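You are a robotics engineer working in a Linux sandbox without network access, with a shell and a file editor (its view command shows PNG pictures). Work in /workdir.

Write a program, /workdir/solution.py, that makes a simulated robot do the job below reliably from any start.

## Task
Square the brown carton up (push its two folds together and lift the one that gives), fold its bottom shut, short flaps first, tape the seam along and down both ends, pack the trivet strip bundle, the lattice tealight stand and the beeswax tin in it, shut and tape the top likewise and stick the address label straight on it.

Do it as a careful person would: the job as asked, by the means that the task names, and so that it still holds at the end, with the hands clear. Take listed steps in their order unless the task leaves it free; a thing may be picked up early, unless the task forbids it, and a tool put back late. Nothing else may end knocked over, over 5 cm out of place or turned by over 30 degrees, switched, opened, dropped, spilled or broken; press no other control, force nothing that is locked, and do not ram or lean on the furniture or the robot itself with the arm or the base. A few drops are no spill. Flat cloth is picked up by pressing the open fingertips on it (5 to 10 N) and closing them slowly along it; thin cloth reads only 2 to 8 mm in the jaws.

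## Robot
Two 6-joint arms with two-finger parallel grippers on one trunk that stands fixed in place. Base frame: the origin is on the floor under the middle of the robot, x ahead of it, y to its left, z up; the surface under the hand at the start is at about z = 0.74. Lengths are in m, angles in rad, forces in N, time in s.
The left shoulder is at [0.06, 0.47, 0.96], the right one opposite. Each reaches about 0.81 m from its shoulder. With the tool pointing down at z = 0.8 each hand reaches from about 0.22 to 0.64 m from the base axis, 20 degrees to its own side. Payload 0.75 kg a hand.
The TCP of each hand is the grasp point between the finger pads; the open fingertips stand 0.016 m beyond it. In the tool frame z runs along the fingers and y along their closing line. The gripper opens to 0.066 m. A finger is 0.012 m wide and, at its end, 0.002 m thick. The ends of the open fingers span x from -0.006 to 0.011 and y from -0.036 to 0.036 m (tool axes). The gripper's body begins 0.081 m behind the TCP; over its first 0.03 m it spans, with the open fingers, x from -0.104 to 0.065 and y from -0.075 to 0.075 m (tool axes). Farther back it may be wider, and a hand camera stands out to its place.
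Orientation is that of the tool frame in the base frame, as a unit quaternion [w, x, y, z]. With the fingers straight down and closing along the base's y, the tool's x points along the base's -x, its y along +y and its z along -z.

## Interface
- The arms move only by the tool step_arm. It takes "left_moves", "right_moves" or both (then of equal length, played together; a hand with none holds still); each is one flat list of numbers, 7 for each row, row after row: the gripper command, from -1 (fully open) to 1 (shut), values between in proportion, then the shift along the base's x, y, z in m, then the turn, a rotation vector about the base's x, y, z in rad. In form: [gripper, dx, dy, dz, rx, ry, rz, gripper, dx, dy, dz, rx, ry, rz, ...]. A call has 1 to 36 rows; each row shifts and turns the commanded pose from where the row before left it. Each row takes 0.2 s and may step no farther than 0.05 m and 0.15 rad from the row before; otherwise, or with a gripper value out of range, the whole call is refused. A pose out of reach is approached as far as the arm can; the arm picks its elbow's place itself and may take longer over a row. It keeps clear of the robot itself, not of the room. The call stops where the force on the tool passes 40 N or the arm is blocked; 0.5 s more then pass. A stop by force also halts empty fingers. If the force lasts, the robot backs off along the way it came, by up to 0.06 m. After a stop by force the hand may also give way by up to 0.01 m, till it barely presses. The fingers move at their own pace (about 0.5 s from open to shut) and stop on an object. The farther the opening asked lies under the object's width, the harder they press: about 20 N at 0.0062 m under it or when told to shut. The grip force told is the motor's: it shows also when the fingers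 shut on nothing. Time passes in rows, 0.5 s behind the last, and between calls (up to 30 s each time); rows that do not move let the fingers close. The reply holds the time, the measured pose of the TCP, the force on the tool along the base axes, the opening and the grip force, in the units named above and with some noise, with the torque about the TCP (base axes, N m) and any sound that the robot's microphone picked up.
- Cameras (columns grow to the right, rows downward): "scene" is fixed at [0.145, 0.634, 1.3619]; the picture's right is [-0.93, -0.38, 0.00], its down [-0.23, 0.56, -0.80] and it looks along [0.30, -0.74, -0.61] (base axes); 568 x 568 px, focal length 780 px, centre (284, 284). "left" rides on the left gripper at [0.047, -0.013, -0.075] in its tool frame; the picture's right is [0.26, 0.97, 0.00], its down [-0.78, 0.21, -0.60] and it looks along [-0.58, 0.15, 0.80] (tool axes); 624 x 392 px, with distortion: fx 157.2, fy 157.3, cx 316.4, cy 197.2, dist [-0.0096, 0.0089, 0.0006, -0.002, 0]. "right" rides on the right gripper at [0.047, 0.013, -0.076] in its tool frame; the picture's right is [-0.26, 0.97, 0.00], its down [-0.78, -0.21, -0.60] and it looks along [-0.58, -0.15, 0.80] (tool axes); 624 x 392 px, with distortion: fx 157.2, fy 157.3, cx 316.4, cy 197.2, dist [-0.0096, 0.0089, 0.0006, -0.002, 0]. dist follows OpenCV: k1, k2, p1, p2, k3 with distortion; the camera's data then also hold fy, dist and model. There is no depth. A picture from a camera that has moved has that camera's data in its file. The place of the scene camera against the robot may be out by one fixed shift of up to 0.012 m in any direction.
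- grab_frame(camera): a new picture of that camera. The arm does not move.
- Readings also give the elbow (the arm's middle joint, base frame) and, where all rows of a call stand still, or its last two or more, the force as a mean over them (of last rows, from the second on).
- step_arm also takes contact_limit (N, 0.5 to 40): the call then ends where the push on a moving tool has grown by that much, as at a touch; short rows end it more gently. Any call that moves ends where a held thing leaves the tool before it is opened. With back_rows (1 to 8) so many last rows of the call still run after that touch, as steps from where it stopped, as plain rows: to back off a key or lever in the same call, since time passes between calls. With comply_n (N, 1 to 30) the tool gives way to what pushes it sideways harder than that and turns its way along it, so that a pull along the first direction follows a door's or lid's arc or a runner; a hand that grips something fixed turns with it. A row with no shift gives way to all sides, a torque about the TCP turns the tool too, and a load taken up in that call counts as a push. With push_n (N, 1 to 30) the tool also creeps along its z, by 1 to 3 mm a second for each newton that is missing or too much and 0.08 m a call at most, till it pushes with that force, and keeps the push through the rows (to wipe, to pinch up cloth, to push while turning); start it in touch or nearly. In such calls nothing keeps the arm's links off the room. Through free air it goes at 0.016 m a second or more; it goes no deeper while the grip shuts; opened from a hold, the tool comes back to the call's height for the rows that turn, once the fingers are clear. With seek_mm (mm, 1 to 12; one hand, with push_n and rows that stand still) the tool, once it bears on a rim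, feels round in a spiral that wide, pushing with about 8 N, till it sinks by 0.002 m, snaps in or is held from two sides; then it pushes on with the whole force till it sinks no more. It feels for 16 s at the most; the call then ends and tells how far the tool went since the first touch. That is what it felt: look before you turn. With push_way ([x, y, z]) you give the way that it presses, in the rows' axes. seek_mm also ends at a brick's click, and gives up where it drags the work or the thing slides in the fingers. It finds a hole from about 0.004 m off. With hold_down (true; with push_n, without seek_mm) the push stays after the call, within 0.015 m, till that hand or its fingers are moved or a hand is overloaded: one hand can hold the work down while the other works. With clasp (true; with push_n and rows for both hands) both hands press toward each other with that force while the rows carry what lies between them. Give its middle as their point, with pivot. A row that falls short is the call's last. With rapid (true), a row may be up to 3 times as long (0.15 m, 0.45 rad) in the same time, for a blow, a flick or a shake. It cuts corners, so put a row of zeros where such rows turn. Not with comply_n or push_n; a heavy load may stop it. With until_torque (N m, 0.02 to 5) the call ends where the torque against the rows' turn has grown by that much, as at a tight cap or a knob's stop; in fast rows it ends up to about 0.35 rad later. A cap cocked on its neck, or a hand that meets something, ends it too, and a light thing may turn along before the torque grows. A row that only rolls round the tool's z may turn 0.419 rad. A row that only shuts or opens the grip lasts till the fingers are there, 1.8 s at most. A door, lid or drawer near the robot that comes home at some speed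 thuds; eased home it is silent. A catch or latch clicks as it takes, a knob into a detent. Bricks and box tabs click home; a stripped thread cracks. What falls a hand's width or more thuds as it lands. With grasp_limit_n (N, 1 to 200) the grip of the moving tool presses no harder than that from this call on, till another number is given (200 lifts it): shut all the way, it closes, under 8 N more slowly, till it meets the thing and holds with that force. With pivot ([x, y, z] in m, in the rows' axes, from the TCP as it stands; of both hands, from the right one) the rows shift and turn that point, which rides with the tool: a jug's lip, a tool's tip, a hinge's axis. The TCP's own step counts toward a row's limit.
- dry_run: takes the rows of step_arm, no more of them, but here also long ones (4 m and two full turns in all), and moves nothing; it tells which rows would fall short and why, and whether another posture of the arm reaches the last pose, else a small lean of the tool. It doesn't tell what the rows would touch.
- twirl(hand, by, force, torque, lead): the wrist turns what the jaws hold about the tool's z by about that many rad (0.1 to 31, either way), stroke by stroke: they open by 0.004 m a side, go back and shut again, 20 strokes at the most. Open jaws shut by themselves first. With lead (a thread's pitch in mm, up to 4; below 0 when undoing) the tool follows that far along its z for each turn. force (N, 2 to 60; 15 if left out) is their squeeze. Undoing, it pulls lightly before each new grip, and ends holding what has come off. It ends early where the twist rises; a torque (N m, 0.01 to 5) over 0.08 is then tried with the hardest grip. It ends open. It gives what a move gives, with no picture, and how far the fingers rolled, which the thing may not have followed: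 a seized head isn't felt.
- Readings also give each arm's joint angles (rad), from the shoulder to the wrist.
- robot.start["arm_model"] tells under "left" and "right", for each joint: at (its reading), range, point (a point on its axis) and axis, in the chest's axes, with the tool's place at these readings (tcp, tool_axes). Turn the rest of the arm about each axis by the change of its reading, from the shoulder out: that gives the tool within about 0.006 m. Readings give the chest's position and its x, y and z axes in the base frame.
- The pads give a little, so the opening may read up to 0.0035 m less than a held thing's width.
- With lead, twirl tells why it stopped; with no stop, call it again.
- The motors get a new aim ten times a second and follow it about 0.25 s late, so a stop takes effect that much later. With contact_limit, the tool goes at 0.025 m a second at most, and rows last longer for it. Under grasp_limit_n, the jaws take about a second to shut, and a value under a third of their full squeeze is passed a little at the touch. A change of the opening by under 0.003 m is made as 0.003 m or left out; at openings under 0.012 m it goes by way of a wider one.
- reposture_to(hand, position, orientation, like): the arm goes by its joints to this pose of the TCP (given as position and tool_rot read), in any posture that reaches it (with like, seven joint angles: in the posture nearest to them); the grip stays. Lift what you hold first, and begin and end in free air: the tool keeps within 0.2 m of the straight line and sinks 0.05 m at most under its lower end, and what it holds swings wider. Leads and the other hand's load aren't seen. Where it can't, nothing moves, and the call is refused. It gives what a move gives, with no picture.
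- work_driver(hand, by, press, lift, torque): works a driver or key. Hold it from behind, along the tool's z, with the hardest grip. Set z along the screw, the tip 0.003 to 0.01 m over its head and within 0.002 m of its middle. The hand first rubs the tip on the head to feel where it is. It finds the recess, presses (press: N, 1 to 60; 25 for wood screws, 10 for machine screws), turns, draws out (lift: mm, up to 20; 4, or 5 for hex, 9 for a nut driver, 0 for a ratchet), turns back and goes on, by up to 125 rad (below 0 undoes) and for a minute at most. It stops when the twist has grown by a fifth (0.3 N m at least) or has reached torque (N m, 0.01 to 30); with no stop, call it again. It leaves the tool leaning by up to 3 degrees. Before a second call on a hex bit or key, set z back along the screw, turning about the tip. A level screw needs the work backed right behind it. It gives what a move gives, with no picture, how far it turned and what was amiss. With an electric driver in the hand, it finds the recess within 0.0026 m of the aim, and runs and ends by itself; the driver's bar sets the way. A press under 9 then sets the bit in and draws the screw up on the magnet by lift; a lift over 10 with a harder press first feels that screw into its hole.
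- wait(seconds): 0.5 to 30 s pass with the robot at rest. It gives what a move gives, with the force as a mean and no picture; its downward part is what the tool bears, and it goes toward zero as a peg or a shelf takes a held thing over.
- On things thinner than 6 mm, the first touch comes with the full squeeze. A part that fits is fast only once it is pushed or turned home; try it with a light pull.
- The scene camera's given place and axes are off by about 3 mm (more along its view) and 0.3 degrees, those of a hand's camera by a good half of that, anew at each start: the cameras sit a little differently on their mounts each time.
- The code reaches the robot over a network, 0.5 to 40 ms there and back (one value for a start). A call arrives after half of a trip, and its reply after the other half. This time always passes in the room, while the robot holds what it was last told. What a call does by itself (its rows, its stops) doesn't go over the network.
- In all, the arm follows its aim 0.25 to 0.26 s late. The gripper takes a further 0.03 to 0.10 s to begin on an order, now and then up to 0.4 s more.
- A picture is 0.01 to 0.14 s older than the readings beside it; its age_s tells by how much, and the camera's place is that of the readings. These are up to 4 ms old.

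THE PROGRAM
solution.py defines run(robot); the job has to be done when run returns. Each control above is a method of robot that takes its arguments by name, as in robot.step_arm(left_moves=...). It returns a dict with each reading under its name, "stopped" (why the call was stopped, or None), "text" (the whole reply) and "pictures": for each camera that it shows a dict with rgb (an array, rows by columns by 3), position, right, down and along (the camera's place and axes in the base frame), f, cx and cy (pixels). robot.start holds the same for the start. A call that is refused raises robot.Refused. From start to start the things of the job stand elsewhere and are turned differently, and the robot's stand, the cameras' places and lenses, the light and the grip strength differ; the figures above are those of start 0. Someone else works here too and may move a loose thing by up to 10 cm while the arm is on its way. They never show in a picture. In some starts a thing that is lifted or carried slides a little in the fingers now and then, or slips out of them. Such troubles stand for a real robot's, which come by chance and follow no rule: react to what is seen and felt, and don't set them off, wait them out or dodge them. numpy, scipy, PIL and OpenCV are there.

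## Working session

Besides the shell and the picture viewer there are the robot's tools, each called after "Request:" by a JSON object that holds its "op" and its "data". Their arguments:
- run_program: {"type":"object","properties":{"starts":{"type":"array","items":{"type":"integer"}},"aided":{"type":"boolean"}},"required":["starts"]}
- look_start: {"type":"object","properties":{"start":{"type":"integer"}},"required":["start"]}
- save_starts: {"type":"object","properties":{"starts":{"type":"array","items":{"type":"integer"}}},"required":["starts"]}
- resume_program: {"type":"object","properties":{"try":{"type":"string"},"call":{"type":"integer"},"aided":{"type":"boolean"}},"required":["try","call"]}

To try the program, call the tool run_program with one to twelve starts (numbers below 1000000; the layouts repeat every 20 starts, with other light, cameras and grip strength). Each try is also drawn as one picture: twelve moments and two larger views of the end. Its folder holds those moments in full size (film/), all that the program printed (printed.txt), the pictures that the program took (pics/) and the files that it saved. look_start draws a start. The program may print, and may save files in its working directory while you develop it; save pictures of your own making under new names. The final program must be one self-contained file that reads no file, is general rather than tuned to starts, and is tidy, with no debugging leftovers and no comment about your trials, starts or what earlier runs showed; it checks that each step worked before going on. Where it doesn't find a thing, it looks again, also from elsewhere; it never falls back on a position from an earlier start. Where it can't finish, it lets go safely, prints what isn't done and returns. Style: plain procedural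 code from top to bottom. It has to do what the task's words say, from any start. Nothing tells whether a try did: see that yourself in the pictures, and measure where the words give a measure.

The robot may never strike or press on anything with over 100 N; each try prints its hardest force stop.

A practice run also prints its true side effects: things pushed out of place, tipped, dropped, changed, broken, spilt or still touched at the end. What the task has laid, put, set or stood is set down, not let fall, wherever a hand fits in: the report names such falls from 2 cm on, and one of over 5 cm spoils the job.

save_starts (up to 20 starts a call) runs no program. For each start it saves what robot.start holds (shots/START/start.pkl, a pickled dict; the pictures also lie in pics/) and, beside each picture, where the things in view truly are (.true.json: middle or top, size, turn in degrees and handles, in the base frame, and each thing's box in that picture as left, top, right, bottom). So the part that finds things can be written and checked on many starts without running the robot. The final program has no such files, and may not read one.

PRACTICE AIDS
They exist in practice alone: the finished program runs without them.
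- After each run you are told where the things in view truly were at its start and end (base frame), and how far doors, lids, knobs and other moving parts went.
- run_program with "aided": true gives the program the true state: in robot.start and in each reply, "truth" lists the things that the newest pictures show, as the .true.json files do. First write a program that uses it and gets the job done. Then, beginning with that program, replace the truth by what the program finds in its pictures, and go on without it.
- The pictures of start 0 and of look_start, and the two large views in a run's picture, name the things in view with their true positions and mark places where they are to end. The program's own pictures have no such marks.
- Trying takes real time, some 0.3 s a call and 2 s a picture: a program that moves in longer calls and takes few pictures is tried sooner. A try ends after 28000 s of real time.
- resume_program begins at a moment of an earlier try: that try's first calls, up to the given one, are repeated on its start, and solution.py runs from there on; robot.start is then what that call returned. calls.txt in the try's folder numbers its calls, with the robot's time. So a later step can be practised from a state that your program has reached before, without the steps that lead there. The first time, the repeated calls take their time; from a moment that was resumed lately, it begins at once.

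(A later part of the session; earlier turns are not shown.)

View /workdir/runs/109_start64/film.png

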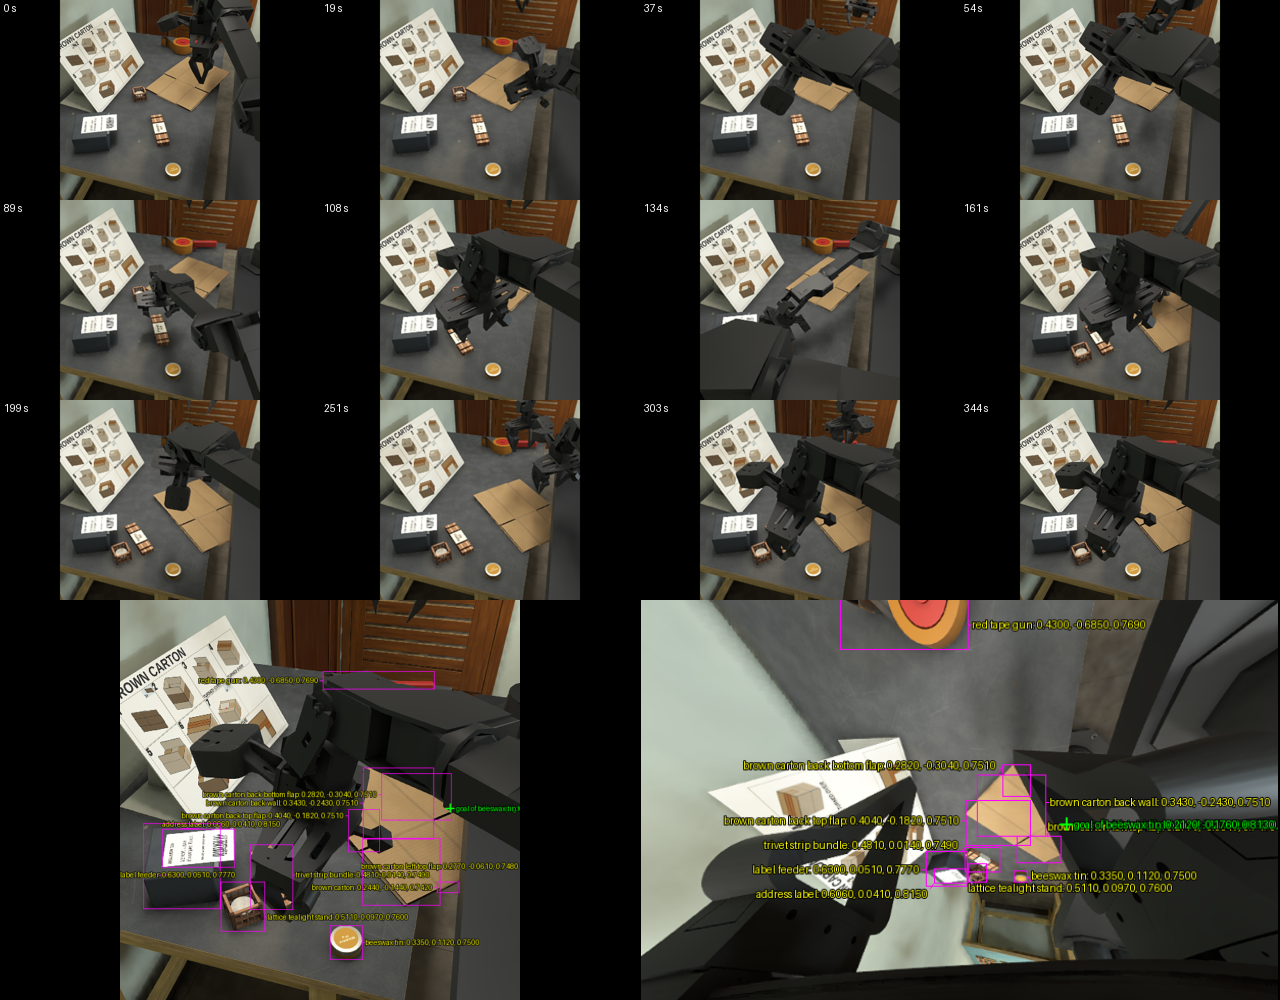

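```bash
cd /workdir && grep -n "no room" dev/src/*.py; wc -l dev/src/*.py; cat dev/src/f_carton.py
```

```text
dev/src/b_arm.py:183:            raise RuntimeError(f"a move was cut short ({reply['stopped'] or 'no room'})")
dev/src/e_carry.py:324:        raise RuntimeError(f"there is no room to put the {in_the_way()[0]} aside")
    83 dev/src/a_geometry.py
   345 dev/src/b_arm.py
   405 dev/src/c_vision.py
   245 dev/src/d_find.py
   326 dev/src/e_carry.py
   236 dev/src/f_carton.py
   169 dev/src/g_flaps.py
   283 dev/src/h_tape.py
   109 dev/src/i_pack.py
   113 dev/src/j_label.py
   114 dev/src/z_run.py
  2428 total
# ---------------------------------------------------------------- erecting the carton

SITE = {}
USUAL_SPOT = vec(0.32, -0.17, 0)
ON_FLAPS = TABLE + HINGE[0] + FLAP
ON_BOTTOM = TABLE + LID
CLASP_GAP, CLASP_SHIFT, CLASP_FORCE = 0.032, 0.048, 11


def outward(R, hand):
    """The direction out of that end of the carton which is nearer to a hand."""
    return R[:, 0] * np.sign(R[1, 0]) * SIDE[hand]


def fold_tool(R, hand):
    return frame(-cos(38) * Z - sin(38) * outward(R, hand), -X)


def clasp_aim(hand, p, R, grip, back=0.0, force=0.0):
    """Open fingertips on an end wall. The grip is (place, camera's side, lean) in the carton's axes."""
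    out, side = outward(R, hand), R @ grip[1]
    lean = grip[2] + np.clip(np.degrees(SIDE[hand] * side[1]), -8, 8)
    return *touching(p + R @ grip[0] + (END + back) * out, -out, side, lean), CLASP_GAP, -force * out


def away(R):
    """The level direction across the carton, away from the robot."""
    return unit(np.cross(outward(R, "left"), Z))


def roll_path(p, R, rising, end, offset, camera, lean=0):
    """The carton's poses, each with its grip, as it is lifted, rolled a quarter and set down."""
    turn = wrap(90 - heading(R[:, 0]), 180)
    path = [(p, R, (offset @ R, camera @ R, 0))]
    for t in np.linspace(0, 1, 16):
        axes = about(Z, t * turn) @ about(np.cross(rising, Z), 90 * t) @ R
        path.append((level(p + t * (end - p)) + 0.9 * Z, axes, (offset @ R, camera @ R, t * lean)))
    return path + [(end, *path[-1][1:])]


def onto_flaps(p, R, corner, spot):
    middle = level(p + CLASP_SHIFT / np.tan(np.radians(corner)) * R[:, 0]) + (TABLE + FLANK) * Z
    return roll_path(middle, R, -R[:, 2], spot + ON_FLAPS * Z, CLASP_SHIFT * Z, R[:, 2])


def onto_side(p, R, _, spot):
    return roll_path(p, R, away(R), spot + (TABLE + FLANK) * Z, CLASP_SHIFT * away(R), -Z)


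def onto_bottom(p, R, _, spot):
    return roll_path(p, R, R[:, 2], spot + ON_BOTTOM * Z, CLASP_SHIFT * Z + 0.033 * R[:, 2], -R[:, 2], -12)


def drag_path(hand, p, R, goal, turn, alone=False):
    """The aims of fingertips that press on the flat carton as it slides to a goal and turns."""
    spot, side, gap = NIL, -away(R), OPEN
    if not alone:
        side, gap = outward(R, hand), 0.03
        spot = (0.155 if hand == "left" else 0.085) * side
        spot += np.clip(0.28 - (p + spot)[0], -0.035, 0.04) * away(R)
    return [(*touching(level(p + t * (goal - p)) + about(Z, t * turn) @ spot + (TABLE + 0.009) * Z,
                       -Z, about(Z, t * turn) @ side, 14 if hand == "left" else 0), gap) for t in np.linspace(0, 1, 15)]


def plan_site():
    """Chooses where to open and to work the carton; gives the boxes that must then be free."""
    p, R, _, _ = carton()
    fixed = obstacles("carton", *GOODS)
    goods = [outline(body(name, *THING[name])) for name in GOODS]

    def clasps(*steps):
        return [(hand, *clasp_aim(hand, *step, back)[:2])
                for step in steps for hand in HANDS for back in (0, 0.02)]

    def opening_needs(place, turn):
        axes = lying(90 * np.sign(R[1, 0]) + turn)
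        poses = clasps(onto_flaps(place - WIDTH / 2 * axes[:, 0], axes, 90, place)[0])
        poses += [(hand, *tip_at(place + TABLE * Z + far * outward(axes, hand), fold_tool(axes, hand)))
                  for hand in HANDS for far in (0.175, 0.195)]
        poses.append(("left", *drag_path("left", place, R, place + vec(0.01, -0.01, 0), 0)[-1][:2]))
        bent = place - 0.12 * axes[:, 0] + (TABLE + 0.053) * Z
        there = place + p[2] * Z
        slid = [blend(a, b, t) for a, b in (((p, R), (there, R)), ((there, R), (there, axes)), ((p, R), (there, axes)))
                for t in (0.5, 1)]
        return poses, [*zip(*carton_boxes(bent, axes, 135, np.zeros(8)))] + [
            (*step, vec(LENGTH + WIDTH, 0.01, 2 * (HINGE[0] + FLAP)) / 2) for step in slid]

    def working_needs(place, _):
        first = onto_side(place + ON_FLAPS * Z, frame(-Z, Y), 90, place)
        second = onto_bottom(*first[-1][:2], 90, place)
        sizes = [(yaw, vec(2 * END + 0.03, 2 * FLANK + 0.01, 0.1)) for yaw in range(0, 180, 20)]
        sizes.append((90, vec(2 * END + 0.01, 2 * (HINGE[0] + FLAP) + 0.01, 0.1)))
        return clasps(first[0], first[-1], second[0], second[-1]), [
            box for spot in (place, USUAL_SPOT) for yaw, size in sizes
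            for box in moved([block(NIL, size)], spot + TABLE * Z, about(Z, yaw))]

    def best(needs, usual, shifts, turns):
        rated = []
        for x, y, turn in itertools.product((0.32, 0.31), usual + shifts, turns):
            poses, boxes = needs(vec(x, y, 0), turn)
            room = min(hand_room(*aim, fixed) if postures(hand, *aim) else -1 for hand, *aim in poses)
            boxes += [box for _, *aim in poses for box in moved(hand_boxes(CLASP_GAP), *aim)]
            in_the_way = sum(clearance(points, as_boxes(boxes)) < 0.005 for points in goods)
            cost = (400 * max(0.006 - room, 0) + 0.8 * in_the_way
                    + 12 * abs(y - usual) + 30 * (0.32 - x) + 0.15 * abs(turn))
            rated.append((cost, (vec(x, y, 0), turn), boxes))
        return min(rated, key=lambda r: r[0])[1:]

    (SITE["spot"], _), working = best(working_needs, USUAL_SPOT[1], np.arange(-0.01, 0.07, 0.01), [0])
    SITE["flat"], unfolding = best(opening_needs, -0.21, np.arange(-0.04, 0.17, 0.02), (0, -8))
    return as_boxes(working + unfolding)


def drag():
    """Slides the flat carton under the fingertips to where it is to be opened; turning it takes both hands."""
    goal, slant = SITE["flat"]
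    for attempt in range(6):
        p, R, _, _ = carton()
        turn = wrap(90 + slant - heading(R[:, 0]), 180)
        if np.abs(level(p) - goal).max() < 0.008 + 0.001 * attempt and abs(turn) < 3 + attempt:
            return
        paths = both(drag_path, p, R, goal, turn)
        if abs(turn) < 3 or best_posture("left", paths["left"])[0] < 0:
            paths, turn = {"right": drag_path("right", p, R, goal, 0, alone=True)}, 0
            go_home("left")
        reach({hand: [(*overhead(hand, *aims[0][:2]), OPEN)] + aims for hand, aims in paths.items()})
        look(*paths, slide=0.003)
        if np.linalg.norm(carton()[0] - p) > 0.01:
            continue
        go({hand: (aims[0][0] + 0.015 * Z, *aims[0][1:]) for hand, aims in paths.items()})
        go({hand: (*aims[0], -3 * Z) for hand, aims in paths.items()}, step=0.006, free=False)
        felt = {hand: lag(hand) * Z for hand in paths}
        play({hand: [(point + felt[hand], *rest, -8 * Z) for point, *rest in aims[:1] + aims]
              for hand, aims in paths.items()}, free=False)
        went = level(np.mean([lag(hand) for hand in paths], axis=0))
        shift(dict.fromkeys(paths, 0.01 * Z), step=0.006, free=False)
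        go({hand: (*overhead(hand, *aims[-1][:2]), OPEN) for hand, aims in paths.items()})
        expect(goal + went + p[2] * Z, about(Z, turn) @ R)
        look(*paths, slide=0.012, yaw=5)
    raise RuntimeError("the flat carton would not slide into place")


def open_folds():
    """Pushes the two folds together, lifts the one that gives and bends it well past square."""
    def beside(hand, back, z, push=NIL):
        return *tip_at(level(carton()[0]) + (0.175 + back) * outward(carton()[1], hand) + z * Z, tools[hand]), 0, push

    def squeeze(back, force, lift=0.0):
        return {anchor: beside(anchor, back, height[anchor], force * u - 1.5 * Z),
                lifter: beside(lifter, back - 0.002, height[lifter] + lift, -force * u)}

    def arc(angle):
        return start + WIDTH * ((cos(angle) - cos(7)) * u + (sin(angle) - sin(7)) * Z)

    drag()
    p, R, _, _ = carton()
    u = unit(level(R[:, 0]))
    anchor, lifter = HANDS if u[1] < 0 else HANDS[::-1]
    tools = {hand: fold_tool(R, hand) for hand in HANDS}
    reach({hand: [(*beside(hand, 0.04, TABLE + 0.13)[:2], OPEN), beside(hand, 0, TABLE)] for hand in HANDS})
    look(slide=0.002, yaw=0.5)
    if np.linalg.norm(carton()[0] - p) > 0.015:
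        raise RuntimeError("the flat carton has been moved")
    go(both(beside, 0.018, TABLE + 0.045))
    settle(*HANDS, within=0.002)
    for up in (0.034, 0.022, 0.011):
        go(both(beside, 0.018, TABLE + up))
    go({hand: beside(hand, 0.015, TABLE - 0.0025 - lag(hand)[2], -2.5 * Z) for hand in HANDS}, step=0.005, free=False)
    touch = {hand: fingertips(hand)[2] for hand in HANDS}
    height = {anchor: touch[anchor] + 0.001, lifter: touch[lifter] + 0.006}
    for _ in range(7):
        go(both(beside, 0.016, TABLE + 0.02), step=0.01, free=False)
        go(squeeze(0.016, 0), step=0.005, free=False)
        go(squeeze(0.001, 2), step=0.004, free=False)
        too_high = {anchor: max(fingertips(anchor)[2] - touch[anchor] - 0.001, 0),
                    lifter: fingertips(lifter)[2] - touch[lifter] - 0.006}
        print('   height',[(h,((fingertips(h)[2]-touch[h])*1000).round(1),round(touch[h],4),LINK['reading'][h+'_force'][2]) for h in HANDS])
        if max(map(abs, too_high.values())) < 0.0009:
            break
        height = {hand: height[hand] - 0.8 * too_high[hand] for hand in HANDS}
    for force, lift in ((10, 0), (14, 0.012)):
        go(squeeze(0.001, force, lift), step=0.004, still=2 * (lift > 0))
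        print('   fold',force,[(h,((fingertips(h)[2]-touch[h])*1000).round(1),((pose(h)[0]-ARM[h]['p'])@u*1000).round(1)) for h in HANDS])
    base, start = pose(anchor)[0], pose(lifter)[0]
    if (base - ARM[anchor]["p"] - start + ARM[lifter]["p"]) @ u > 0.02:
        raise RuntimeError("the fingers slid off the fold")
    for angle, force in ((12, 10), (20, 7), (35, 5), (50, 4), (65, 3), (80, 3)):
        push = force * unit(arc(angle) - base)
        go({anchor: (base, None, None, push - 4 * Z), lifter: (arc(angle), None, None, -push)}, step=0.008)
        print('   arc',angle,[(h,((pose(h)[0]-ARM[h]['p'])*1000).round(0)) for h in HANDS])
    go({lifter: (arc(88), None, None, -u - 7 * Z)}, step=0.008)
    go({anchor: (base - 0.03 * u + 0.03 * Z,)})
    go({anchor: (base - 0.12 * u + 0.2 * Z, None, OPEN)})
    play({lifter: [(arc(angle), None, None, -u - np.interp(angle, (100, 120), (7, 4)) * Z)
                   for angle in range(90, 136, 3)]})
    call("wait", seconds=3)
    play({lifter: [(arc(angle) + 0.015 * Z,) for angle in np.arange(130, 74, -5)]}, free=False)
    go({lifter: (ARM[lifter]["p"] + 0.06 * u + 0.08 * Z, None, OPEN)}, step=0.02)
    expect(level(p) - WIDTH / 2 * (1 - cos(83)) * u + (TABLE + CARD + WIDTH / 2 * sin(83)) * Z, corner=83)
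    look(unless=(p, R, 2), slide=0.01, yaw=3, corner=5, rise=0.001, flaps=dict.fromkeys(range(8), 1))


def roll_over(plan, top):
    """Clasps the carton by its ends and rolls it as a plan says, so that its top faces the given way."""
    def aims(step, back=0.0, force=0.0, up=0.0):
        return {hand: clasp_aim(hand, step[0] + up * Z, *step[1:], back + felt[hand], force) for hand in HANDS}

    if carton()[1][:, 2] @ top > 0.7:
        return
    felt = dict.fromkeys(HANDS, 0)
    path = plan(*carton()[:3], SITE["spot"])
    reach({hand: [(*aims(path[0], 0.07, up=0.1)[hand][:2], OPEN)] + [aims(step)[hand] for step in path]
           for hand in HANDS})
    go({hand: (*aim[:2], OPEN) for hand, aim in aims(path[0], 0.06, up=0.05).items()})
    look(slide=0.002, yaw=0.5, corner=0.5)
    path = plan(*carton()[:3], SITE["spot"])
    go(aims(path[0], 0.025, up=0.03))
    go(aims(path[0], 0.02))
    settle(*HANDS, within=0.002)
    go(aims(path[0], -0.008), step=0.006, free=False)
    felt = {hand: (pose(hand)[0] - ARM[hand]["p"]) @ outward(path[0][1], hand) - 0.008 for hand in HANDS}
    print('   felt',felt)
    go(aims(path[0], force=CLASP_FORCE))
    go(aims(path[1], force=CLASP_FORCE), step=0.015)
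    play({hand: [aims(step, force=CLASP_FORCE)[hand] for step in path[2:-1]] for hand in HANDS})
    print('   held',[(h,((pose(h)[0]-ARM[h]['p'])*1000).round(0)) for h in HANDS])
    before = carton()
    expect(*path[-1][:2])
    go(aims(path[-1], force=CLASP_FORCE, up=0.015), step=0.015)
    go(aims(path[-1], force=CLASP_FORCE, up=-0.003), step=0.005)
    go(aims(path[-1], 0.02), step=0.01, free=False)
    go(aims(path[-1], 0.025, up=0.03))
    go({hand: (*aim[:2], OPEN) for hand, aim in aims(path[-1], 0.08, up=0.1).items()})
    look(unless=before, slide=0.008, yaw=3, corner=4, rise=0.001, flaps=dict.fromkeys(range(8), 1.5))
```

```bash
cd /workdir && cat dev/src/b_arm.py
```

```text
# ---------------------------------------------------------------- arm model

HANDS = ("left", "right")
SIDE = {"left": 1, "right": -1}
OTHER = {"left": "right", "right": "left"}
SHOULDER = {"left": vec(0.06, 0.47, 0.96), "right": vec(0.06, -0.47, 0.96)}
JOINT_SIGN = {"left": vec(-1, 1, 1, -1, 1, -1), "right": vec(1, 1, 1, 1, 1, 1)}
LINKS = ((Z, NIL), (Y, vec(0.0595, 0, 0.3)), (Y, 0.2 * Z), (Z, 0.1 * Z), (Y, 0.1 * Z), (Z, 0.1 * Z))
LOWEST = vec(-3.0, -1.78, 0.07, -2.98, -1.78, -2.95)
HIGHEST = vec(3.0, 1.19, 3.07, 2.98, 2.15, 2.95)
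STIFFNESS = vec(80, 160, 160, 50, 80, 20)
FRICTION = vec(0.004, 0.0115, 0.009, 0.003, 0.002, 0.005)
SAG = vec(0, -0.0175, -0.009, 0, 0, 0)
HOME = {"left": vec(-0.7, -0.1, 1.75), "right": vec(-0.1, -0.2, 1.85)}
OPEN = 0.066
TIP = 0.016


def chain(hand, q):
    """The tool's pose at the joint angles q, and a point and the axis of each joint."""
    p, R = SHOULDER[hand], np.eye(3)
    points, axes = [], []
    for angle, (axis, link) in zip(q, LINKS):
        points.append(p)
        axes.append(R @ axis)
        R = R @ rotation(angle * axis)
        p = p + R @ link
    return p, R, np.array(points), np.array(axes)


def forward(hand, q):
    return chain(hand, q)[:2]


def jacobian(hand, q):
    p, _, points, axes = chain(hand, q)
    return np.cross(axes, p - points).T


def postures(hand, p, R):
    """The joint angles that reach a pose, one set for each way of bending the wrist."""
    wrist = p - 0.2 * R[:, 2] - SHOULDER[hand]
    upper, offset = np.hypot(0.0595, 0.3), np.arctan2(0.0595, 0.3)
    bend = (wrist @ wrist - upper ** 2 - 0.09) / (0.6 * upper)
    if abs(bend) > 0.95:
        return []
    bend = np.arccos(bend)
    q1 = np.arctan2(wrist[1], wrist[0])
    q2 = np.arccos(unit(wrist)[2]) - np.arctan2(0.3 * np.sin(bend), upper + 0.3 * np.cos(bend))
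    M = (rotation(q1 * Z) @ rotation((q2 + bend) * Y)).T @ R
    return [vec(q1, q2 - offset, bend + offset, np.arctan2(s * M[1, 2], s * M[0, 2]),
                s * np.arccos(np.clip(M[2, 2], -1, 1)), np.arctan2(s * M[2, 1], -s * M[2, 0]))
            for s in (1, -1)]


def inverse(hand, p, R, near):
    """The joint angles for a pose that carry on from the posture near, or None."""
    found = [q for q in postures(hand, p, R) if q[4] * near[4] >= 0]
    return near + wrap(found[0] - near, 2 * np.pi) if found else None


def drawn_to_reach(hand, p, R):
    """A pose, brought nearer to the shoulder if the arm is too short for it."""
    wrist = p - 0.2 * R[:, 2] - SHOULDER[hand]
    return p - max(np.linalg.norm(wrist) - 0.597, 0) * unit(wrist), R


def leeway(hand, poses, q):
    """How far the joints stay from their limits along the poses, from the posture q on."""
    least = np.inf
    for p, R, *_ in poses:
        q = inverse(hand, p, R, q)
        if q is None:
            return -np.inf
        least = min(least, *(q - LOWEST), *(HIGHEST - q), abs(q[4]) - 0.1)
    return least


def best_posture(hand, poses):
    """The posture at the first pose that serves best for all of them, with its merit."""
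    rated = [(min(leeway(hand, poses, q), 0.3) + 0.02 * np.sign(q[4]), q)
             for q in postures(hand, *poses[0][:2])]
    return max(rated, key=lambda r: r[0], default=(-np.inf, None))


def tip_at(point, R):
    """The pose that puts the ends of the fingers at a point."""
    return point - TIP * R[:, 2], R


def touching(point, inward, side, lean):
    """The pose that sets the open fingertips on a face, with the camera toward one side.

    A positive lean takes the wrist toward that side too.
    """
    R = frame(cos(lean) * inward - sin(lean) * side, side)
    return point - R @ vec(np.clip(0.0025 + 0.001 * lean, -0.006, 0.011), 0, TIP), R


# ---------------------------------------------------------------- moving
# An aim is (position, axes, opening, push); what is left out or None stays as it is, except
# that the push goes back to zero. Aims are true poses: the joints' zero errors, sag and
# friction are made up for, and a push is made by commanding the soft joints past the aim.

LINK = {}
ARM = {}
GUN = {}


def call(name, **arguments):
    try:
        reply = getattr(LINK["robot"], name)(**arguments)
    except LINK["robot"].Refused as refusal:
        raise RuntimeError(f"the robot refused a call ({refusal})") from refusal
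    if "left_position" in reply:
        LINK["reading"] = reply
    return reply


def read_pose(hand):
    w, x, y, z = LINK["reading"][hand + "_tool_rot"]
    return vec(*LINK["reading"][hand + "_position"]), Rotation.from_quat([x, y, z, w]).as_matrix()


def read_joints(hand):
    q = np.delete(LINK["reading"][hand + "_joint angles"], 2) * JOINT_SIGN[hand]
    J = jacobian(hand, q)
    error = read_pose(hand)[0] - forward(hand, q)[0]
    return q + J.T @ np.linalg.solve(J @ J.T + 1e-3 * np.eye(3), error)


def joints(hand):
    return read_joints(hand) + BELIEF["x"][ZERO[hand]]


def pose(hand):
    return forward(hand, joints(hand))


def fingertips(hand):
    p, R = pose(hand)
    return p + TIP * R[:, 2]


def lag(hand):
    """How far the hand is from its aim."""
    return pose(hand)[0] - ARM[hand]["p"]


def opening(hand):
    return LINK["reading"][hand + "_finger_gap"]


def allowed(hand, q):
    zero = BELIEF["x"][ZERO[hand]]
    return np.clip(q, LOWEST + zero, HIGHEST + zero)


def adopt(hand):
    """Takes the place where the hand has come to rest as its aim."""
    p, R = pose(hand)
    ARM[hand].update(p=p, R=R, q=joints(hand), push=NIL, way=np.zeros(6), sent=read_pose(hand))


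def send(commands, **options):
    """Plays lists of commanded (position, axes, opening), cut into rows that are allowed."""
    rows = {hand: [] for hand in commands}
    for step in zip(*commands.values()):
        ends = [(ARM[hand]["sent"], end) for hand, end in zip(commands, step)]
        count = max(max(np.linalg.norm(b[0] - a[0]) / 0.049,
                        np.linalg.norm(turn_between(a[1], b[1])) / 0.148) for a, b in ends)
        count = len(shares(count))
        for hand, (a, b) in zip(commands, ends):
            row = [1 - 2 * b[2] / OPEN, *(b[0] - a[0]) / count, *turn_between(a[1], b[1]) / count]
            rows[hand] += [row] * count
            ARM[hand]["sent"] = b[:2]
    for first in range(0, len(rows[hand]), 36):
        moves = {h + "_moves": np.ravel(r[first:first + 36]).tolist() for h, r in rows.items()}
        reply = call("step_arm", **moves, **options)
        if reply["stopped"] or "out of reach" in reply["text"] or "would meet" in reply["text"]:
            for hand in commands:
                adopt(hand)
            raise RuntimeError(f"a move was cut short ({reply['stopped'] or 'no room'})")
    return reply


def off_deck(p, R, gap):
    """A pose, shifted ahead if the robot would refuse it for meeting its own deck."""
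    points = hand_points(gap) @ R.T + p - DECK[0] - DECK[2] - vec(0.007, 0, 0.004)
    return p - points[points[:, 2] < 0, 0].min(initial=0) * X, R, gap


def command(hand):
    """The pose to command so that the hand truly gets to its aim and pushes as wanted."""
    arm = ARM[hand]
    stretch = np.linalg.norm(level(chain(hand, arm["q"])[2][2:].mean(0) - SHOULDER[hand]))
    lost = (SAG + FRICTION * arm["way"]) * vec(1, stretch / 0.36, 1, 1, 1, 1)
    bent = jacobian(hand, arm["q"]).T @ arm["push"] / STIFFNESS
    q = arm["q"] - BELIEF["x"][ZERO[hand]] + arm["bias"] + lost + bent
    return off_deck(*forward(hand, np.clip(q, LOWEST - 0.025, HIGHEST + 0.025)), arm["gap"])


def follow(paths, free=True, **options):
    """Plays lists of (joint angles, opening, push). In free air the arms' sag is learnt."""
    count = max(map(len, paths.values()))
    before = {hand: joints(hand) for hand in paths}
    commands = {hand: [] for hand in paths}
    for hand, path in paths.items():
        arm = ARM[hand]
        for q, gap, push in path + path[-1:] * (count - len(path)):
            arm.update(way=np.clip(arm["way"] + (q - arm["q"]) / 0.002, -1, 1), q=q, gap=gap, push=push)
            commands[hand].append(command(hand))
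        arm["p"], arm["R"] = forward(hand, q)
    reply = send(commands, **options)
    for hand in paths:
        arm, q = ARM[hand], joints(hand)
        if free and not arm["push"].any():
            turned = np.abs(q - before[hand]) > 0.004
            arm["bias"] = arm["bias"] + 0.5 * np.clip(arm["q"] - q, -0.02, 0.02) * turned
    return reply


def complete(hand, aim):
    arm = ARM[hand]
    given = itertools.zip_longest(aim, (arm["p"], arm["R"], arm["gap"], NIL))
    return tuple(usual if value is None else value for value, usual in given)


def play(paths, **options):
    """Moves the hands through lists of aims, one row for each; one just out of reach is approached."""
    steps = {hand: [] for hand in paths}
    for hand, aims in paths.items():
        q = ARM[hand]["q"]
        for p, R, gap, push in (complete(hand, aim) for aim in aims):
            near = drawn_to_reach(hand, p, R)
            q = inverse(hand, *near, q)
            if q is None or np.abs(allowed(hand, q) - q).max() > 0.15 or np.linalg.norm(near[0] - p) > 0.03:
                raise RuntimeError(f"the {hand} hand cannot reach {p.round(2)}")
            steps[hand].append((allowed(hand, q), gap, push))
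    return follow(steps, **options)


def go(aims, step=0.03, still=0, **options):
    """Moves the hands in straight lines, by at most step a row, then rests for some rows."""
    ends = {hand: (complete(hand, (None, None, None, ARM[hand]["push"])), complete(hand, aim))
            for hand, aim in aims.items()}
    count = max(max(np.linalg.norm(b[0] - a[0]) / step, np.linalg.norm(b[3] - a[3]) / 5,
                    np.linalg.norm(turn_between(a[1], b[1])) / 0.12) for a, b in ends.values())
    times = [*shares(count)] + [1] * still
    return play({hand: [(*blend(a, b, t), b[2], a[3] + t * (b[3] - a[3])) for t in times]
                 for hand, (a, b) in ends.items()}, **options)


def shift(offsets, **options):
    return go({hand: (ARM[hand]["p"] + offset,) for hand, offset in offsets.items()}, **options)


def both(aim, *arguments, **named):
    return {hand: aim(hand, *arguments, **named) for hand in HANDS}


def settle(*hands, within=0.001, weights=1):
    """Takes out what is left of the hands' errors in free air."""
    for _ in range(3):
        commands = {}
        for hand in hands:
            arm = ARM[hand]
            error = (arm["p"] - pose(hand)[0]) * weights
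            if np.abs(error).max() > within:
                J = jacobian(hand, arm["q"])[:, :3]
                change = np.r_[J.T @ np.linalg.solve(J @ J.T + 1e-3 * np.eye(3), error), NIL]
                change *= np.abs(change) > 0.001
                way = np.where(change, np.sign(change), arm["way"])
                arm.update(bias=arm["bias"] + change - 0.15 * FRICTION * (way - arm["way"]), way=way)
                commands[hand] = [command(hand)]
        if not commands:
            return
        send(commands)


def softness(hand, way):
    """How far the hand gives along a way, in m/N."""
    return np.sum((way @ jacobian(hand, ARM[hand]["q"])) ** 2 / STIFFNESS)


def reposture(hand, q):
    """Sends a hand in free air to a posture close by, which also renews its commanded pose."""
    arm = ARM[hand]
    arm.update(q=q, push=NIL, way=np.zeros(6))
    arm["p"], arm["R"] = forward(hand, q)
    arm["sent"] = p, R = command(hand)[:2]
    call("reposture_to", hand=hand, position=p.tolist(),
         orientation=np.roll(Rotation.from_matrix(R).as_quat(), 1).tolist(),
         like=np.insert(q * JOINT_SIGN[hand], 2, 0).tolist())


def swing(goals, gaps=None, pace=0.14):
    """Moves the arms by their joints through lists of postures."""
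    paths = {}
    for hand, stops in goals.items():
        gap = (gaps or {}).get(hand, ARM[hand]["gap"])
        paths[hand] = [(a + t * (b - a), gap, NIL) for a, b in zip([ARM[hand]["q"]] + stops, stops)
                       for t in shares(np.abs((b - a) * vec(1.5, 1.5, 1.5, 1, 1, 1)).max() / pace)]
    follow(paths)


def at_home(hand, q):
    return np.r_[HOME[hand], q[3:]]


def travel(goals, gaps=None, pace=0.14):
    """Takes the arms to new postures by way of their high places, where the wrists turn."""
    stops = {hand: [at_home(hand, ARM[hand]["q"])] for hand in goals}
    for hand, q in goals.items():
        if q[4] * ARM[hand]["q"][4] < 0:
            straight = at_home(hand, (q + ARM[hand]["q"]) / 2)
            straight[4] = -0.2 * np.sign(q[4])
            swing({hand: stops[hand] + [straight]}, pace=pace)
            reposture(hand, straight * vec(1, 1, 1, 1, -1, 1))
            stops[hand] = []
    swing({hand: stops[hand] + [at_home(hand, q), q] for hand, q in goals.items()}, gaps, pace)


def reach(plans, **options):
    """Travels to the first aim of each hand's plan, in a posture that suits the whole plan."""
    goals = {}
    for hand, aims in plans.items():
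        merit, q = best_posture(hand, [drawn_to_reach(hand, *aim[:2]) for aim in aims])
        if merit < -0.12:
            raise RuntimeError(f"the {hand} hand cannot work at {aims[0][0].round(2)}")
        goals[hand] = allowed(hand, q)
    travel(goals, {hand: complete(hand, aims[0])[2] for hand, aims in plans.items()}, **options)


def go_home(*hands):
    swing({hand: [at_home(hand, ARM[hand]["q"])] for hand in hands})


def stand_back(hand):
    """Swings a hand aside, to leave the middle of the table to the other one."""
    home = at_home(hand, ARM[hand]["q"])
    if abs(ARM[hand]["q"][0]) > 0.05:
        swing({hand: [home, np.r_[0, home[1:]]]})
```

```bash
cd /workdir && cat dev/src/z_run.py; cat dev/w.py; cat /tmp/main_solution.py; sed -n 60,130p runs/109_start64/calls.txt | tr '\n' ';'; ls runs/109_start64/pics | tr '\n' ' '
```

```text
# ---------------------------------------------------------------- the job

def begin(robot):
    LINK.update(robot=robot, reading=robot.start)
    BELIEF.update(x=np.zeros(45), P=np.zeros((45, 45)), axes=np.eye(3))
    for hand in HANDS:
        ARM[hand] = {"gap": OPEN, "bias": np.zeros(6), "load": []}
        adopt(hand)


def let_go():
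    """Stops pushing, lays the gun down if it is held, and takes the open hands up and away."""
    if GUN and ARM["right"]["gap"] == 0 and opening("right") > 0.015:
        with contextlib.suppress(RuntimeError):
            go({"right": gun_aim(0.28, 0.04, 8)}, step=0.02, free=False)
        put_gun()
    elif GUN:
        THING["gun"] = level(fingertips("right") + 0.1 * pose("right")[1][:, 2]), 0
    for hand in HANDS:
        with contextlib.suppress(RuntimeError):
            p, R = pose(hand)
            go({hand: (p - 0.03 * R[:, 2] + 0.02 * Z, R)}, step=0.01, free=False)
            go({hand: overhead(hand, ARM[hand]["p"], R)}, step=0.02, free=False)
        swing({hand: [at_home(hand, ARM[hand]["q"])]}, {hand: OPEN})
        reposture(hand, ARM[hand]["q"])


def recover():
    """After a mishap: lets go, finds the carton anew and puts the gun and the carton back."""
    let_go()
    look_from_above()
    if GUN:
        fetch_gun()
    if upper_flaps() and carton()[3].min() > -30:
        strayed = np.linalg.norm(level(carton()[0]) - SITE["spot"]) > 0.025
        if strayed or hinge(upper_flap(Y))[1][1] < cos(12):
            with contextlib.suppress(RuntimeError):
                turn_carton(upper_flap(Y))


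def insist(step, *arguments, tries=5):
    for attempt in range(1, tries + 1):
        try:
            if attempt > 1:
                recover()
            return step(*arguments)
        except RuntimeError as trouble:
            if attempt == tries:
                raise
            print(f"Trying again, as {trouble}.")


def turn_by(quarters):
    for _ in range(quarters):
        insist(turn_carton, upper_flap(-X))


def square_up():
    insist(make_room, plan_site(), tries=3)
    insist(open_folds)
    insist(roll_over, onto_flaps, -Z)


def fold_shut():
    insist(crease_short_flaps)
    turn_by(1)
    insist(crease_long_flaps)
    turn_by(1)


def fold_bottom():
    insist(start_short_flaps)
    fold_shut()


def tape_seam():
    insist(tape_half, tries=8)
    turn_by(2)
    insist(tape_half, tries=8)


def turn_over():
    insist(roll_over, onto_side, X)
    insist(roll_over, onto_bottom, Z)


def fill():
    SITE["spot"] = USUAL_SPOT
    insist(turn_carton, upper_flap(Y))
    insist(splay)
    insist(pack)
    insist(unsplay)


def put_label_on():
    stick_label(*insist(take_label, tries=3))


STEPS = (("find the things", find_everything), ("square the carton up", square_up),
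         ("fold the bottom shut", fold_bottom), ("tape the bottom", tape_seam),
         ("turn the carton over", turn_over), ("pack the goods", fill), ("fold the top shut", fold_shut),
         ("tape the top", tape_seam), ("stick the label on", put_label_on))


def run(robot):
    begin(robot)
    for done, (_, step) in enumerate(STEPS):
        try:
            step()
        except Exception as trouble:
            print(f"Stopped, as {trouble}. Not done: {', '.join(name for name, _ in STEPS[done:])}.")
            break
    with contextlib.suppress(RuntimeError):
        let_go()
"""dev wrapper around sol.py: counts calls, keeps truth, saves/restores state"""
import sys, pickle, glob, os, traceback, time
sys.path.insert(0,'/workdir/dev')
import numpy as np
import sol
from sol import *
import box
np.set_printoptions(precision=4,suppress=True,linewidth=170)
D={'n':0,'T':{},'new':{},'pics':[]}
STATE=[k for k in ('ARM','BELIEF','THING','SITE','GUN','LIE') if hasattr(sol,k)]
_call=sol.call; _take=sol.take
def dcall(name,**kw):
    D['n']+=1; r=_call(name,**kw)
    if name=='grab_frame' and r.get('truth') is not None: D['new']={t['name']:t for t in r['truth']}; D['T'].update(D['new'])
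    if r.get('heard') and D.get('loud',1): print('      heard',D['n'],r['heard'])
    if r.get('stopped') or 'out of reach' in r.get('text','') or 'would meet' in r.get('text',''): print('   STOP',D['n'],name,r.get('stopped'),[l[:160] for l in r['text'].split('\n') if 'reach' in l or 'meet' in l])
    snap(); return r
def dtake(name):
    p=_take(name); p['truth']=D['new']; p['n']=D['n']; return p
sol.call=call=dcall; sol.take=take=dtake
def snap():
    if D.get('dry'): return
    with open('states.pkl','ab') as f: pickle.dump(dict(n=D['n'],T=D['T'],reading={k:v for k,v in LINK['reading'].items() if k not in('pictures','truth','arm_model')},**{k:getattr(sol,k) for k in STATE}),f)
def states(run,start='*'):
    o={}
    with open(glob.glob(f'/workdir/runs/{run:03d}_start{start}')[0]+'/states.pkl','rb') as f:
        while True:
            try: s=pickle.load(f)
            except EOFError: return o
            o[s['n']]=s
def restore(robot,run,n,start='*'):
    s=states(run,start)[n]; D.update(n=n,T=s['T']); LINK.update(robot=robot,reading=s['reading'])
    for k in STATE: getattr(sol,k).clear(); getattr(sol,k).update(s.get(k,{}))
    for h in HANDS:
        ARM[h].setdefault('load',[])
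        if run<=88: ARM[h]['bias']=ARM[h]['bias']-vec(0,-0.016,-0.008,0,0,0)
    SITE.setdefault('gun',THING.get('gun'))
def mark(name): snap(); print('MARK',name,'call',D['n'],'t',LINK['reading']['time_s'])
def slim(p): return {k:v for k,v in p.items() if k not in('light','warmth','card','red','yellow','wood','vivid','white','clear')}
def guard(f):
    def run(robot):
        try: f(robot)
        except Exception as e:
            print('ABORT',repr(e)[:200],[(t.name,t.lineno) for t in traceback.extract_tb(e.__traceback__)][1:])
        if not D.get('dry'): snap(); print('.\n'*3+' '*3000)
    return run
NAMES={'trivet':'trivet strip bundle','stand':'lattice tealight stand','tin':'beeswax tin','label':'address label','gun':'red tape gun'}
def true_place(name,T=None):
    t=(T or D['T'])[NAMES[name]]; c=np.array(t['handles'][0] if name=='gun' else t['centre']); return c+D.get('off',NIL),t['yaw']+(90 if name=='label' else 0)
PERIOD={'trivet':180,'stand':90,'tin':1,'label':180,'gun':360}
def to_robot(p,R=None):
    Q,t=D['T'].get('frame',(np.eye(3),NIL)); return Q@p+t if R is None else (Q@p+t,Q@R)
def true_place(name,T=None):
    t=(T or D['T'])[NAMES[name]]; c=np.array(t['handles'][0] if name=='gun' else t['centre']); return to_robot(c),t['yaw']+(90 if name=='label' else 0)+heading(D['T'].get('frame',(np.eye(3),))[0][:,0])
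def align():
    D['T'].pop('frame',None); N=[n for n in NAMES if NAMES[n] in D['T']]
    a=level(np.array([true_place(n)[0] for n in N]+[box.state(D['T'])[0]]*3)); b=level(np.array([THING[n][0] for n in N]+[carton()[0]]*3)); A,B=a-a.mean(0),b-b.mean(0)
    Q=about(Z,np.degrees(np.arctan2(np.cross(A,B)[:,2].sum(),(A*B).sum()))); D['T']['frame']=Q,b.mean(0)-Q@a.mean(0)
    print('align',(D['T']['frame'][1]*1000).round(),round(heading(Q[:,0]),1),'worst',np.abs(A@Q.T-B).max().round(4))
FL=[f'{n} {e} flap' for e in('top','bottom') for n in box.WALLS]
def truth(T=None):
    p,R,th,ang=box.state(T or D['T']); return (*to_robot(p,R),th,np.array([ang.get(k,np.nan) for k in FL]))
def compare(tag,T):
    p,R,c,f=carton(); s='%s n=%d (%.3f %.3f %.3f) yaw %.0f c %.0f f %s'%(tag,D['n'],*p,heading(R[:,0]),c,' '.join('%.0f'%a for a in f))
    try:
        q,Q,th,g=truth(T); e=(p-q)*1000; a=np.degrees(np.linalg.norm(turn_between(R,Q))); s+=' | err %.0f %.0f %.0f a %.1f c %.0f'%(*e,a,c-th)+''.join(' f%d=%.0f'%(i,g[i]) for i in range(8) if abs(f[i]-g[i])>5)
    except Exception as e: s+=' | no truth'
    print(s)
_look=sol.look
def dlook(*cams,**kw):
    if D.get('dry'): return [0,0]
    B={k:v.copy() for k,v in BELIEF.items()}; got=[]; tk=sol.take; sol.take=lambda c:(got.append(tk(c)),got[-1])[1]
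    try: return _look(*cams,**kw)
    finally:
        sol.take=tk; T={}
        for p in got: T.update(p['truth'])
        tag=sys._getframe(1).f_code.co_name
        with open('looks.pkl','ab') as f: pickle.dump(dict(tag=tag,n=D['n'],B=B,kw=kw,pics=[slim(p) for p in got],T=T,frame=D['T'].get('frame')),f)
        if D.get('loud',1): compare(tag,T)
        snap()
sol.look=look=dlook
def true_gun(T):
    g=T['red tape gun']; p,R=pose('right'); h,c=[R.T@(to_robot(np.array(v))-p) for v in (g['handles'][0],g['centre'])]
    ax=unit((c-h)*[1,0,1]); tw=np.arctan2((c-h)[1],np.hypot((c-h)[0],(c-h)[2]))-np.arctan2(.018,.093); G=rotation(tw*np.cross(ax,Y))@np.column_stack([ax,Y,np.cross(ax,Y)])
    return h,G,np.degrees(np.arctan2(ax[0],ax[2])),np.degrees(tw)
def tell_gun(tag,cams=('right',)):
    if D.get('dry'): return
    pics=[take(c) for c in cams]; T={}
    for q in pics: T.update(q['truth'])
    with open('guns.pkl','ab') as f: pickle.dump(dict(tag=tag,n=D['n'],B={k:v.copy() for k,v in BELIEF.items()},pics=[slim(p) for p in pics],T=T,frame=D['T'].get('frame')),f)
    if 'red tape gun' not in T: print(tag,'no gun'); return
    h,G,a,tw=true_gun(T); p,R=pose('right'); r=p+R@(h+G@ROLLER); s='%s n=%d h %s swing %.1f twist %.1f'%(tag,D['n'],(h*1000).round(),a,tw)
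    try:
        q,Q,th,g=truth(T); u=outward(Q,'right'); d=r-q-LID*Z; s+=' roller %.0f %.0f %.0f'%(1000*(d@u),1000*(d@np.cross(Z,u)),1000*d[2])+' carton %s tilt %.1f'%(((q-carton()[0])*1000).round(),np.degrees(np.arccos(abs(Q[2,2]))))
    except Exception: pass
    print(s,'e',[((pose(k)[0]-ARM[k]['p'])*1000).round() for k in HANDS]); return h,G
_measure=sol.measure_gun
def dmeasure(first=False):
    if D.get('dry'): return
    got=[]; tk=sol.take; sol.take=lambda c:(got.append(tk(c)),got[-1])[1]; before=GUN['state']
    try: _measure(first)
    finally:
        sol.take=tk; T=got[0]['truth']; snap()
        with open('guns.pkl','ab') as f: pickle.dump(dict(tag='m',n=D['n'],before=before,first=first,B={k:v.copy() for k,v in BELIEF.items()},pics=[slim(got[0])],T=T,frame=D['T'].get('frame')),f)
        if 'red tape gun' in T:
            h,G,a,tw=true_gun(T); q,Q=in_hand(GUN['state']); e=(q+Q@ROLLER-h-G@ROLLER)*1000
            if D.get('loud',1) or np.abs(e).max()>7: print('gun n=%d h %s swing %.0f twist %.0f err %s'%(D['n'],(h*1000).round(),a,tw,e.round()))
sol.measure_gun=measure_gun=dmeasure
def marked(name):
    f=getattr(sol,name)
    def g(*a,**k):
        r=f(*a,**k)
        if name=='find_everything' and not D.get('dry'): D['T0']=dict(D['T']); align()
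        if not D.get('dry'): mark(name+(':'+a[0] if a and isinstance(a[0],str) else '')+(' -> %s'%r if isinstance(r,bool) else ''))
        return r
    g.__name__=name; setattr(sol,name,g); globals()[name]=g
for _n in 'find_everything make_room drag open_folds roll_over start_short_flaps crease_short_flaps turn_carton crease_long_flaps tape_half splay carry search_for unsplay take_label stick_label fetch_gun recover'.split(): marked(_n)
_pp=sol.pick_and_put
def dpp(hand,name,path,target):
    r=_pp(hand,name,path,target)
    if not D.get('dry'): print('   put',hand,name,'from',path[1][0].round(3),'to',path[-1][0].round(3),'ok' if r else 'LOST')
    return r
sol.pick_and_put=dpp
sol.STEPS=tuple((a,getattr(sol,b.__name__)) for a,b in sol.STEPS)

def dprint(*a,**k):
    print(*a,**k)
    if a and isinstance(a[0],str) and a[0].startswith(('Trying again','Stopped')):
        print('   RETRY at call',D['n'],[(t.name,t.lineno) for t in traceback.extract_tb(sys.exc_info()[2]) if t.filename.endswith('sol.py')][1:])
sol.print=dprint

def drop_at(fn,k,hand='right',gap=0.034):
    """dev: opens the hand after the k-th move made inside function fn, as a stand-in for a slip"""
    f=sol.follow; st={'k':k}
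    def g(paths,**kw):
        r=f(paths,**kw)
        if any(t.name==fn for t in traceback.extract_stack()):
            st['k']-=1
            if st['k']==0:
                sol.follow=f; a=ARM[hand]; p,R=a['sent']; sol.send({hand:[(p,R,gap)]*3+[(p,R,a['gap'])]*3})
                for h in paths: adopt(h)
                print('DROP',fn,k,'call',D['n']); raise RuntimeError('test drop')
        return r
    sol.follow=g
def where_gun():
    g=D['T'].get('red tape gun'); print('   gun truly',g['handles'],g['yaw'],g['tilt'])
_sf=sol.search_for
def dsf(*names):
    _sf(*names); r=names[0]; t=D['T'].get(NAMES[r]); print('   found',r,THING[r][0].round(3),THING[r][1],LIE[r],'truly',t and (true_place(r)[0].round(3),round(true_place(r)[1]),t['tilt']))
sol.search_for=dsf

def drop_after(rows,hand='right',gap=0.034):
    """dev: opens the hand after so many rows of holding the gun, as a stand-in for a slip"""
    f=sol.send; st={'k':rows}
    def g(commands,**kw):
        if GUN and hand in commands and commands[hand][0][2]==0 and 0.012<opening(hand)<0.024:
            n=len(commands[hand])
            if st['k']<n:
                sol.send=f; k=st['k']; c={h:v[:k+1] for h,v in commands.items()}
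                c={h:v+[(*v[-1][:2],gap if h==hand else v[-1][2])]*7+[v[-1]]*3 for h,v in c.items()}
                try: f(c)
                except RuntimeError: pass
                for h in commands: adopt(h)
                print('DROP',rows,[t.name for t in traceback.extract_stack() if t.name in('take_gun','tape_along','tape_down','put_gun','tape_half')][-1],'row',k,'of',n,'call',D['n'],'at',pose(hand)[0].round(2)); raise RuntimeError('test drop')
            st['k']-=n
        return f(commands,**kw)
    sol.send=g
    return lambda:setattr(sol,'send',f)
def gun_truth(tag=''):
    T={}
    for c in ('right','left','scene'): T.update(take(c)['truth'])
    g=T.get('red tape gun'); print('   gun',tag,g and (np.round(g['handles'][0],3),g['yaw'],'tilt',g['tilt'],'mid',g['centre']))
marked('drag_gun'); marked('lay_gun_flat'); marked('take_gun'); marked('put_gun')
_lg=sol.let_go
def dlg():
    _lg()
    if not D.get('dry') and GUN: gun_truth()
sol.let_go=dlg
def drop_trials(counts):
    for k in counts:
        undo=drop_after(k)
        try: insist(tape_once) 
        except RuntimeError as e: print('FAILED',k,e); return
        finally: undo()
def tape_once():
    if sol.send.__name__=='g': tape_half()
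import sys; sys.path.insert(0,'/workdir/dev')
from w import *
run=guard(sol.run)
60 128.0 s step_arm;61 131.7 s step_arm;62 132.4 s step_arm;63 134.2 s step_arm;64 134.9 s step_arm;65 136.0 s step_arm;66 137.1 s step_arm;67 139.1 s step_arm;68 144.0 s step_arm;69 146.2 s step_arm;70 153.1 s step_arm;71 153.1 s grab_frame;72 155.5 s step_arm;73 156.6 s step_arm;74 160.3 s step_arm;75 161.2 s step_arm;76 163.2 s step_arm;77 163.2 s grab_frame;78 172.9 s step_arm;79 174.9 s step_arm;80 174.9 s grab_frame;81 175.0 s grab_frame;82 178.6 s step_arm;83 180.1 s step_arm;84 181.8 s step_arm;85 184.2 s step_arm;86 184.9 s reposture_to;87 186.6 s step_arm;88 188.6 s step_arm;89 190.7 s step_arm;90 191.4 s reposture_to;91 199.1 s step_arm;92 200.4 s step_arm;93 200.5 s grab_frame;94 200.5 s grab_frame;95 210.1 s step_arm;96 213.3 s step_arm;97 213.3 s grab_frame;98 213.3 s grab_frame;99 217.0 s step_arm;100 218.5 s step_arm;101 220.1 s step_arm;102 222.4 s step_arm;103 223.1 s reposture_to;104 224.6 s step_arm;105 226.6 s step_arm;106 228.8 s step_arm;107 229.5 s reposture_to;108 237.2 s step_arm;109 238.6 s step_arm;110 238.6 s grab_frame;111 238.6 s grab_frame;112 248.2 s step_arm;113 251.3 s step_arm;114 251.3 s grab_frame;115 251.4 s grab_frame;116 254.9 s step_arm;117 256.4 s step_arm;118 258.1 s step_arm;119 260.7 s step_arm;120 261.4 s reposture_to;121 263.1 s step_arm;122 265.0 s step_arm;123 267.2 s step_arm;124 267.9 s reposture_to;125 275.6 s step_arm;126 277.0 s step_arm;127 277.0 s grab_frame;128 277.0 s grab_frame;129 286.7 s step_arm;130 289.8 s step_arm;000_left.json 000_left.png 000_right.json 000_right.png 000_scene.json 000_scene.png 004_left.json 004_left.png 007_left.json 007_left.png 009_left.json 009_left.png 012_left.json 012_left.png 014_left.json 014_left.png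 015_scene.json 015_scene.png 019_right.json 019_right.png 023_right.json 023_right.png 026_right.json 026_right.png 029_right.json 029_right.png 031_right.json 031_right.png 034_right.json 034_right.png 035_scene.json 035_scene.png 043_left.json 043_left.png 068_right.json 068_right.png 090_right.json 090_right.png 097_right.json 097_right.png 101_left.json 101_left.png 102_right.json 102_right.png 116_left.json 116_left.png 117_right.json 117_right.png 121_left.json 121_left.png 122_right.json 122_right.png 136_left.json 136_left.png 137_right.json 137_right.png 141_left.json 141_left.png 142_right.json 142_right.png 155_left.json 155_left.png 156_right.json 156_right.png 160_left.json 160_left.png 161_right.json 161_right.png 174_left.json 174_left.png 175_right.json 175_right.png 179_left.json 179_left.png 180_right.json 180_right.png 
```

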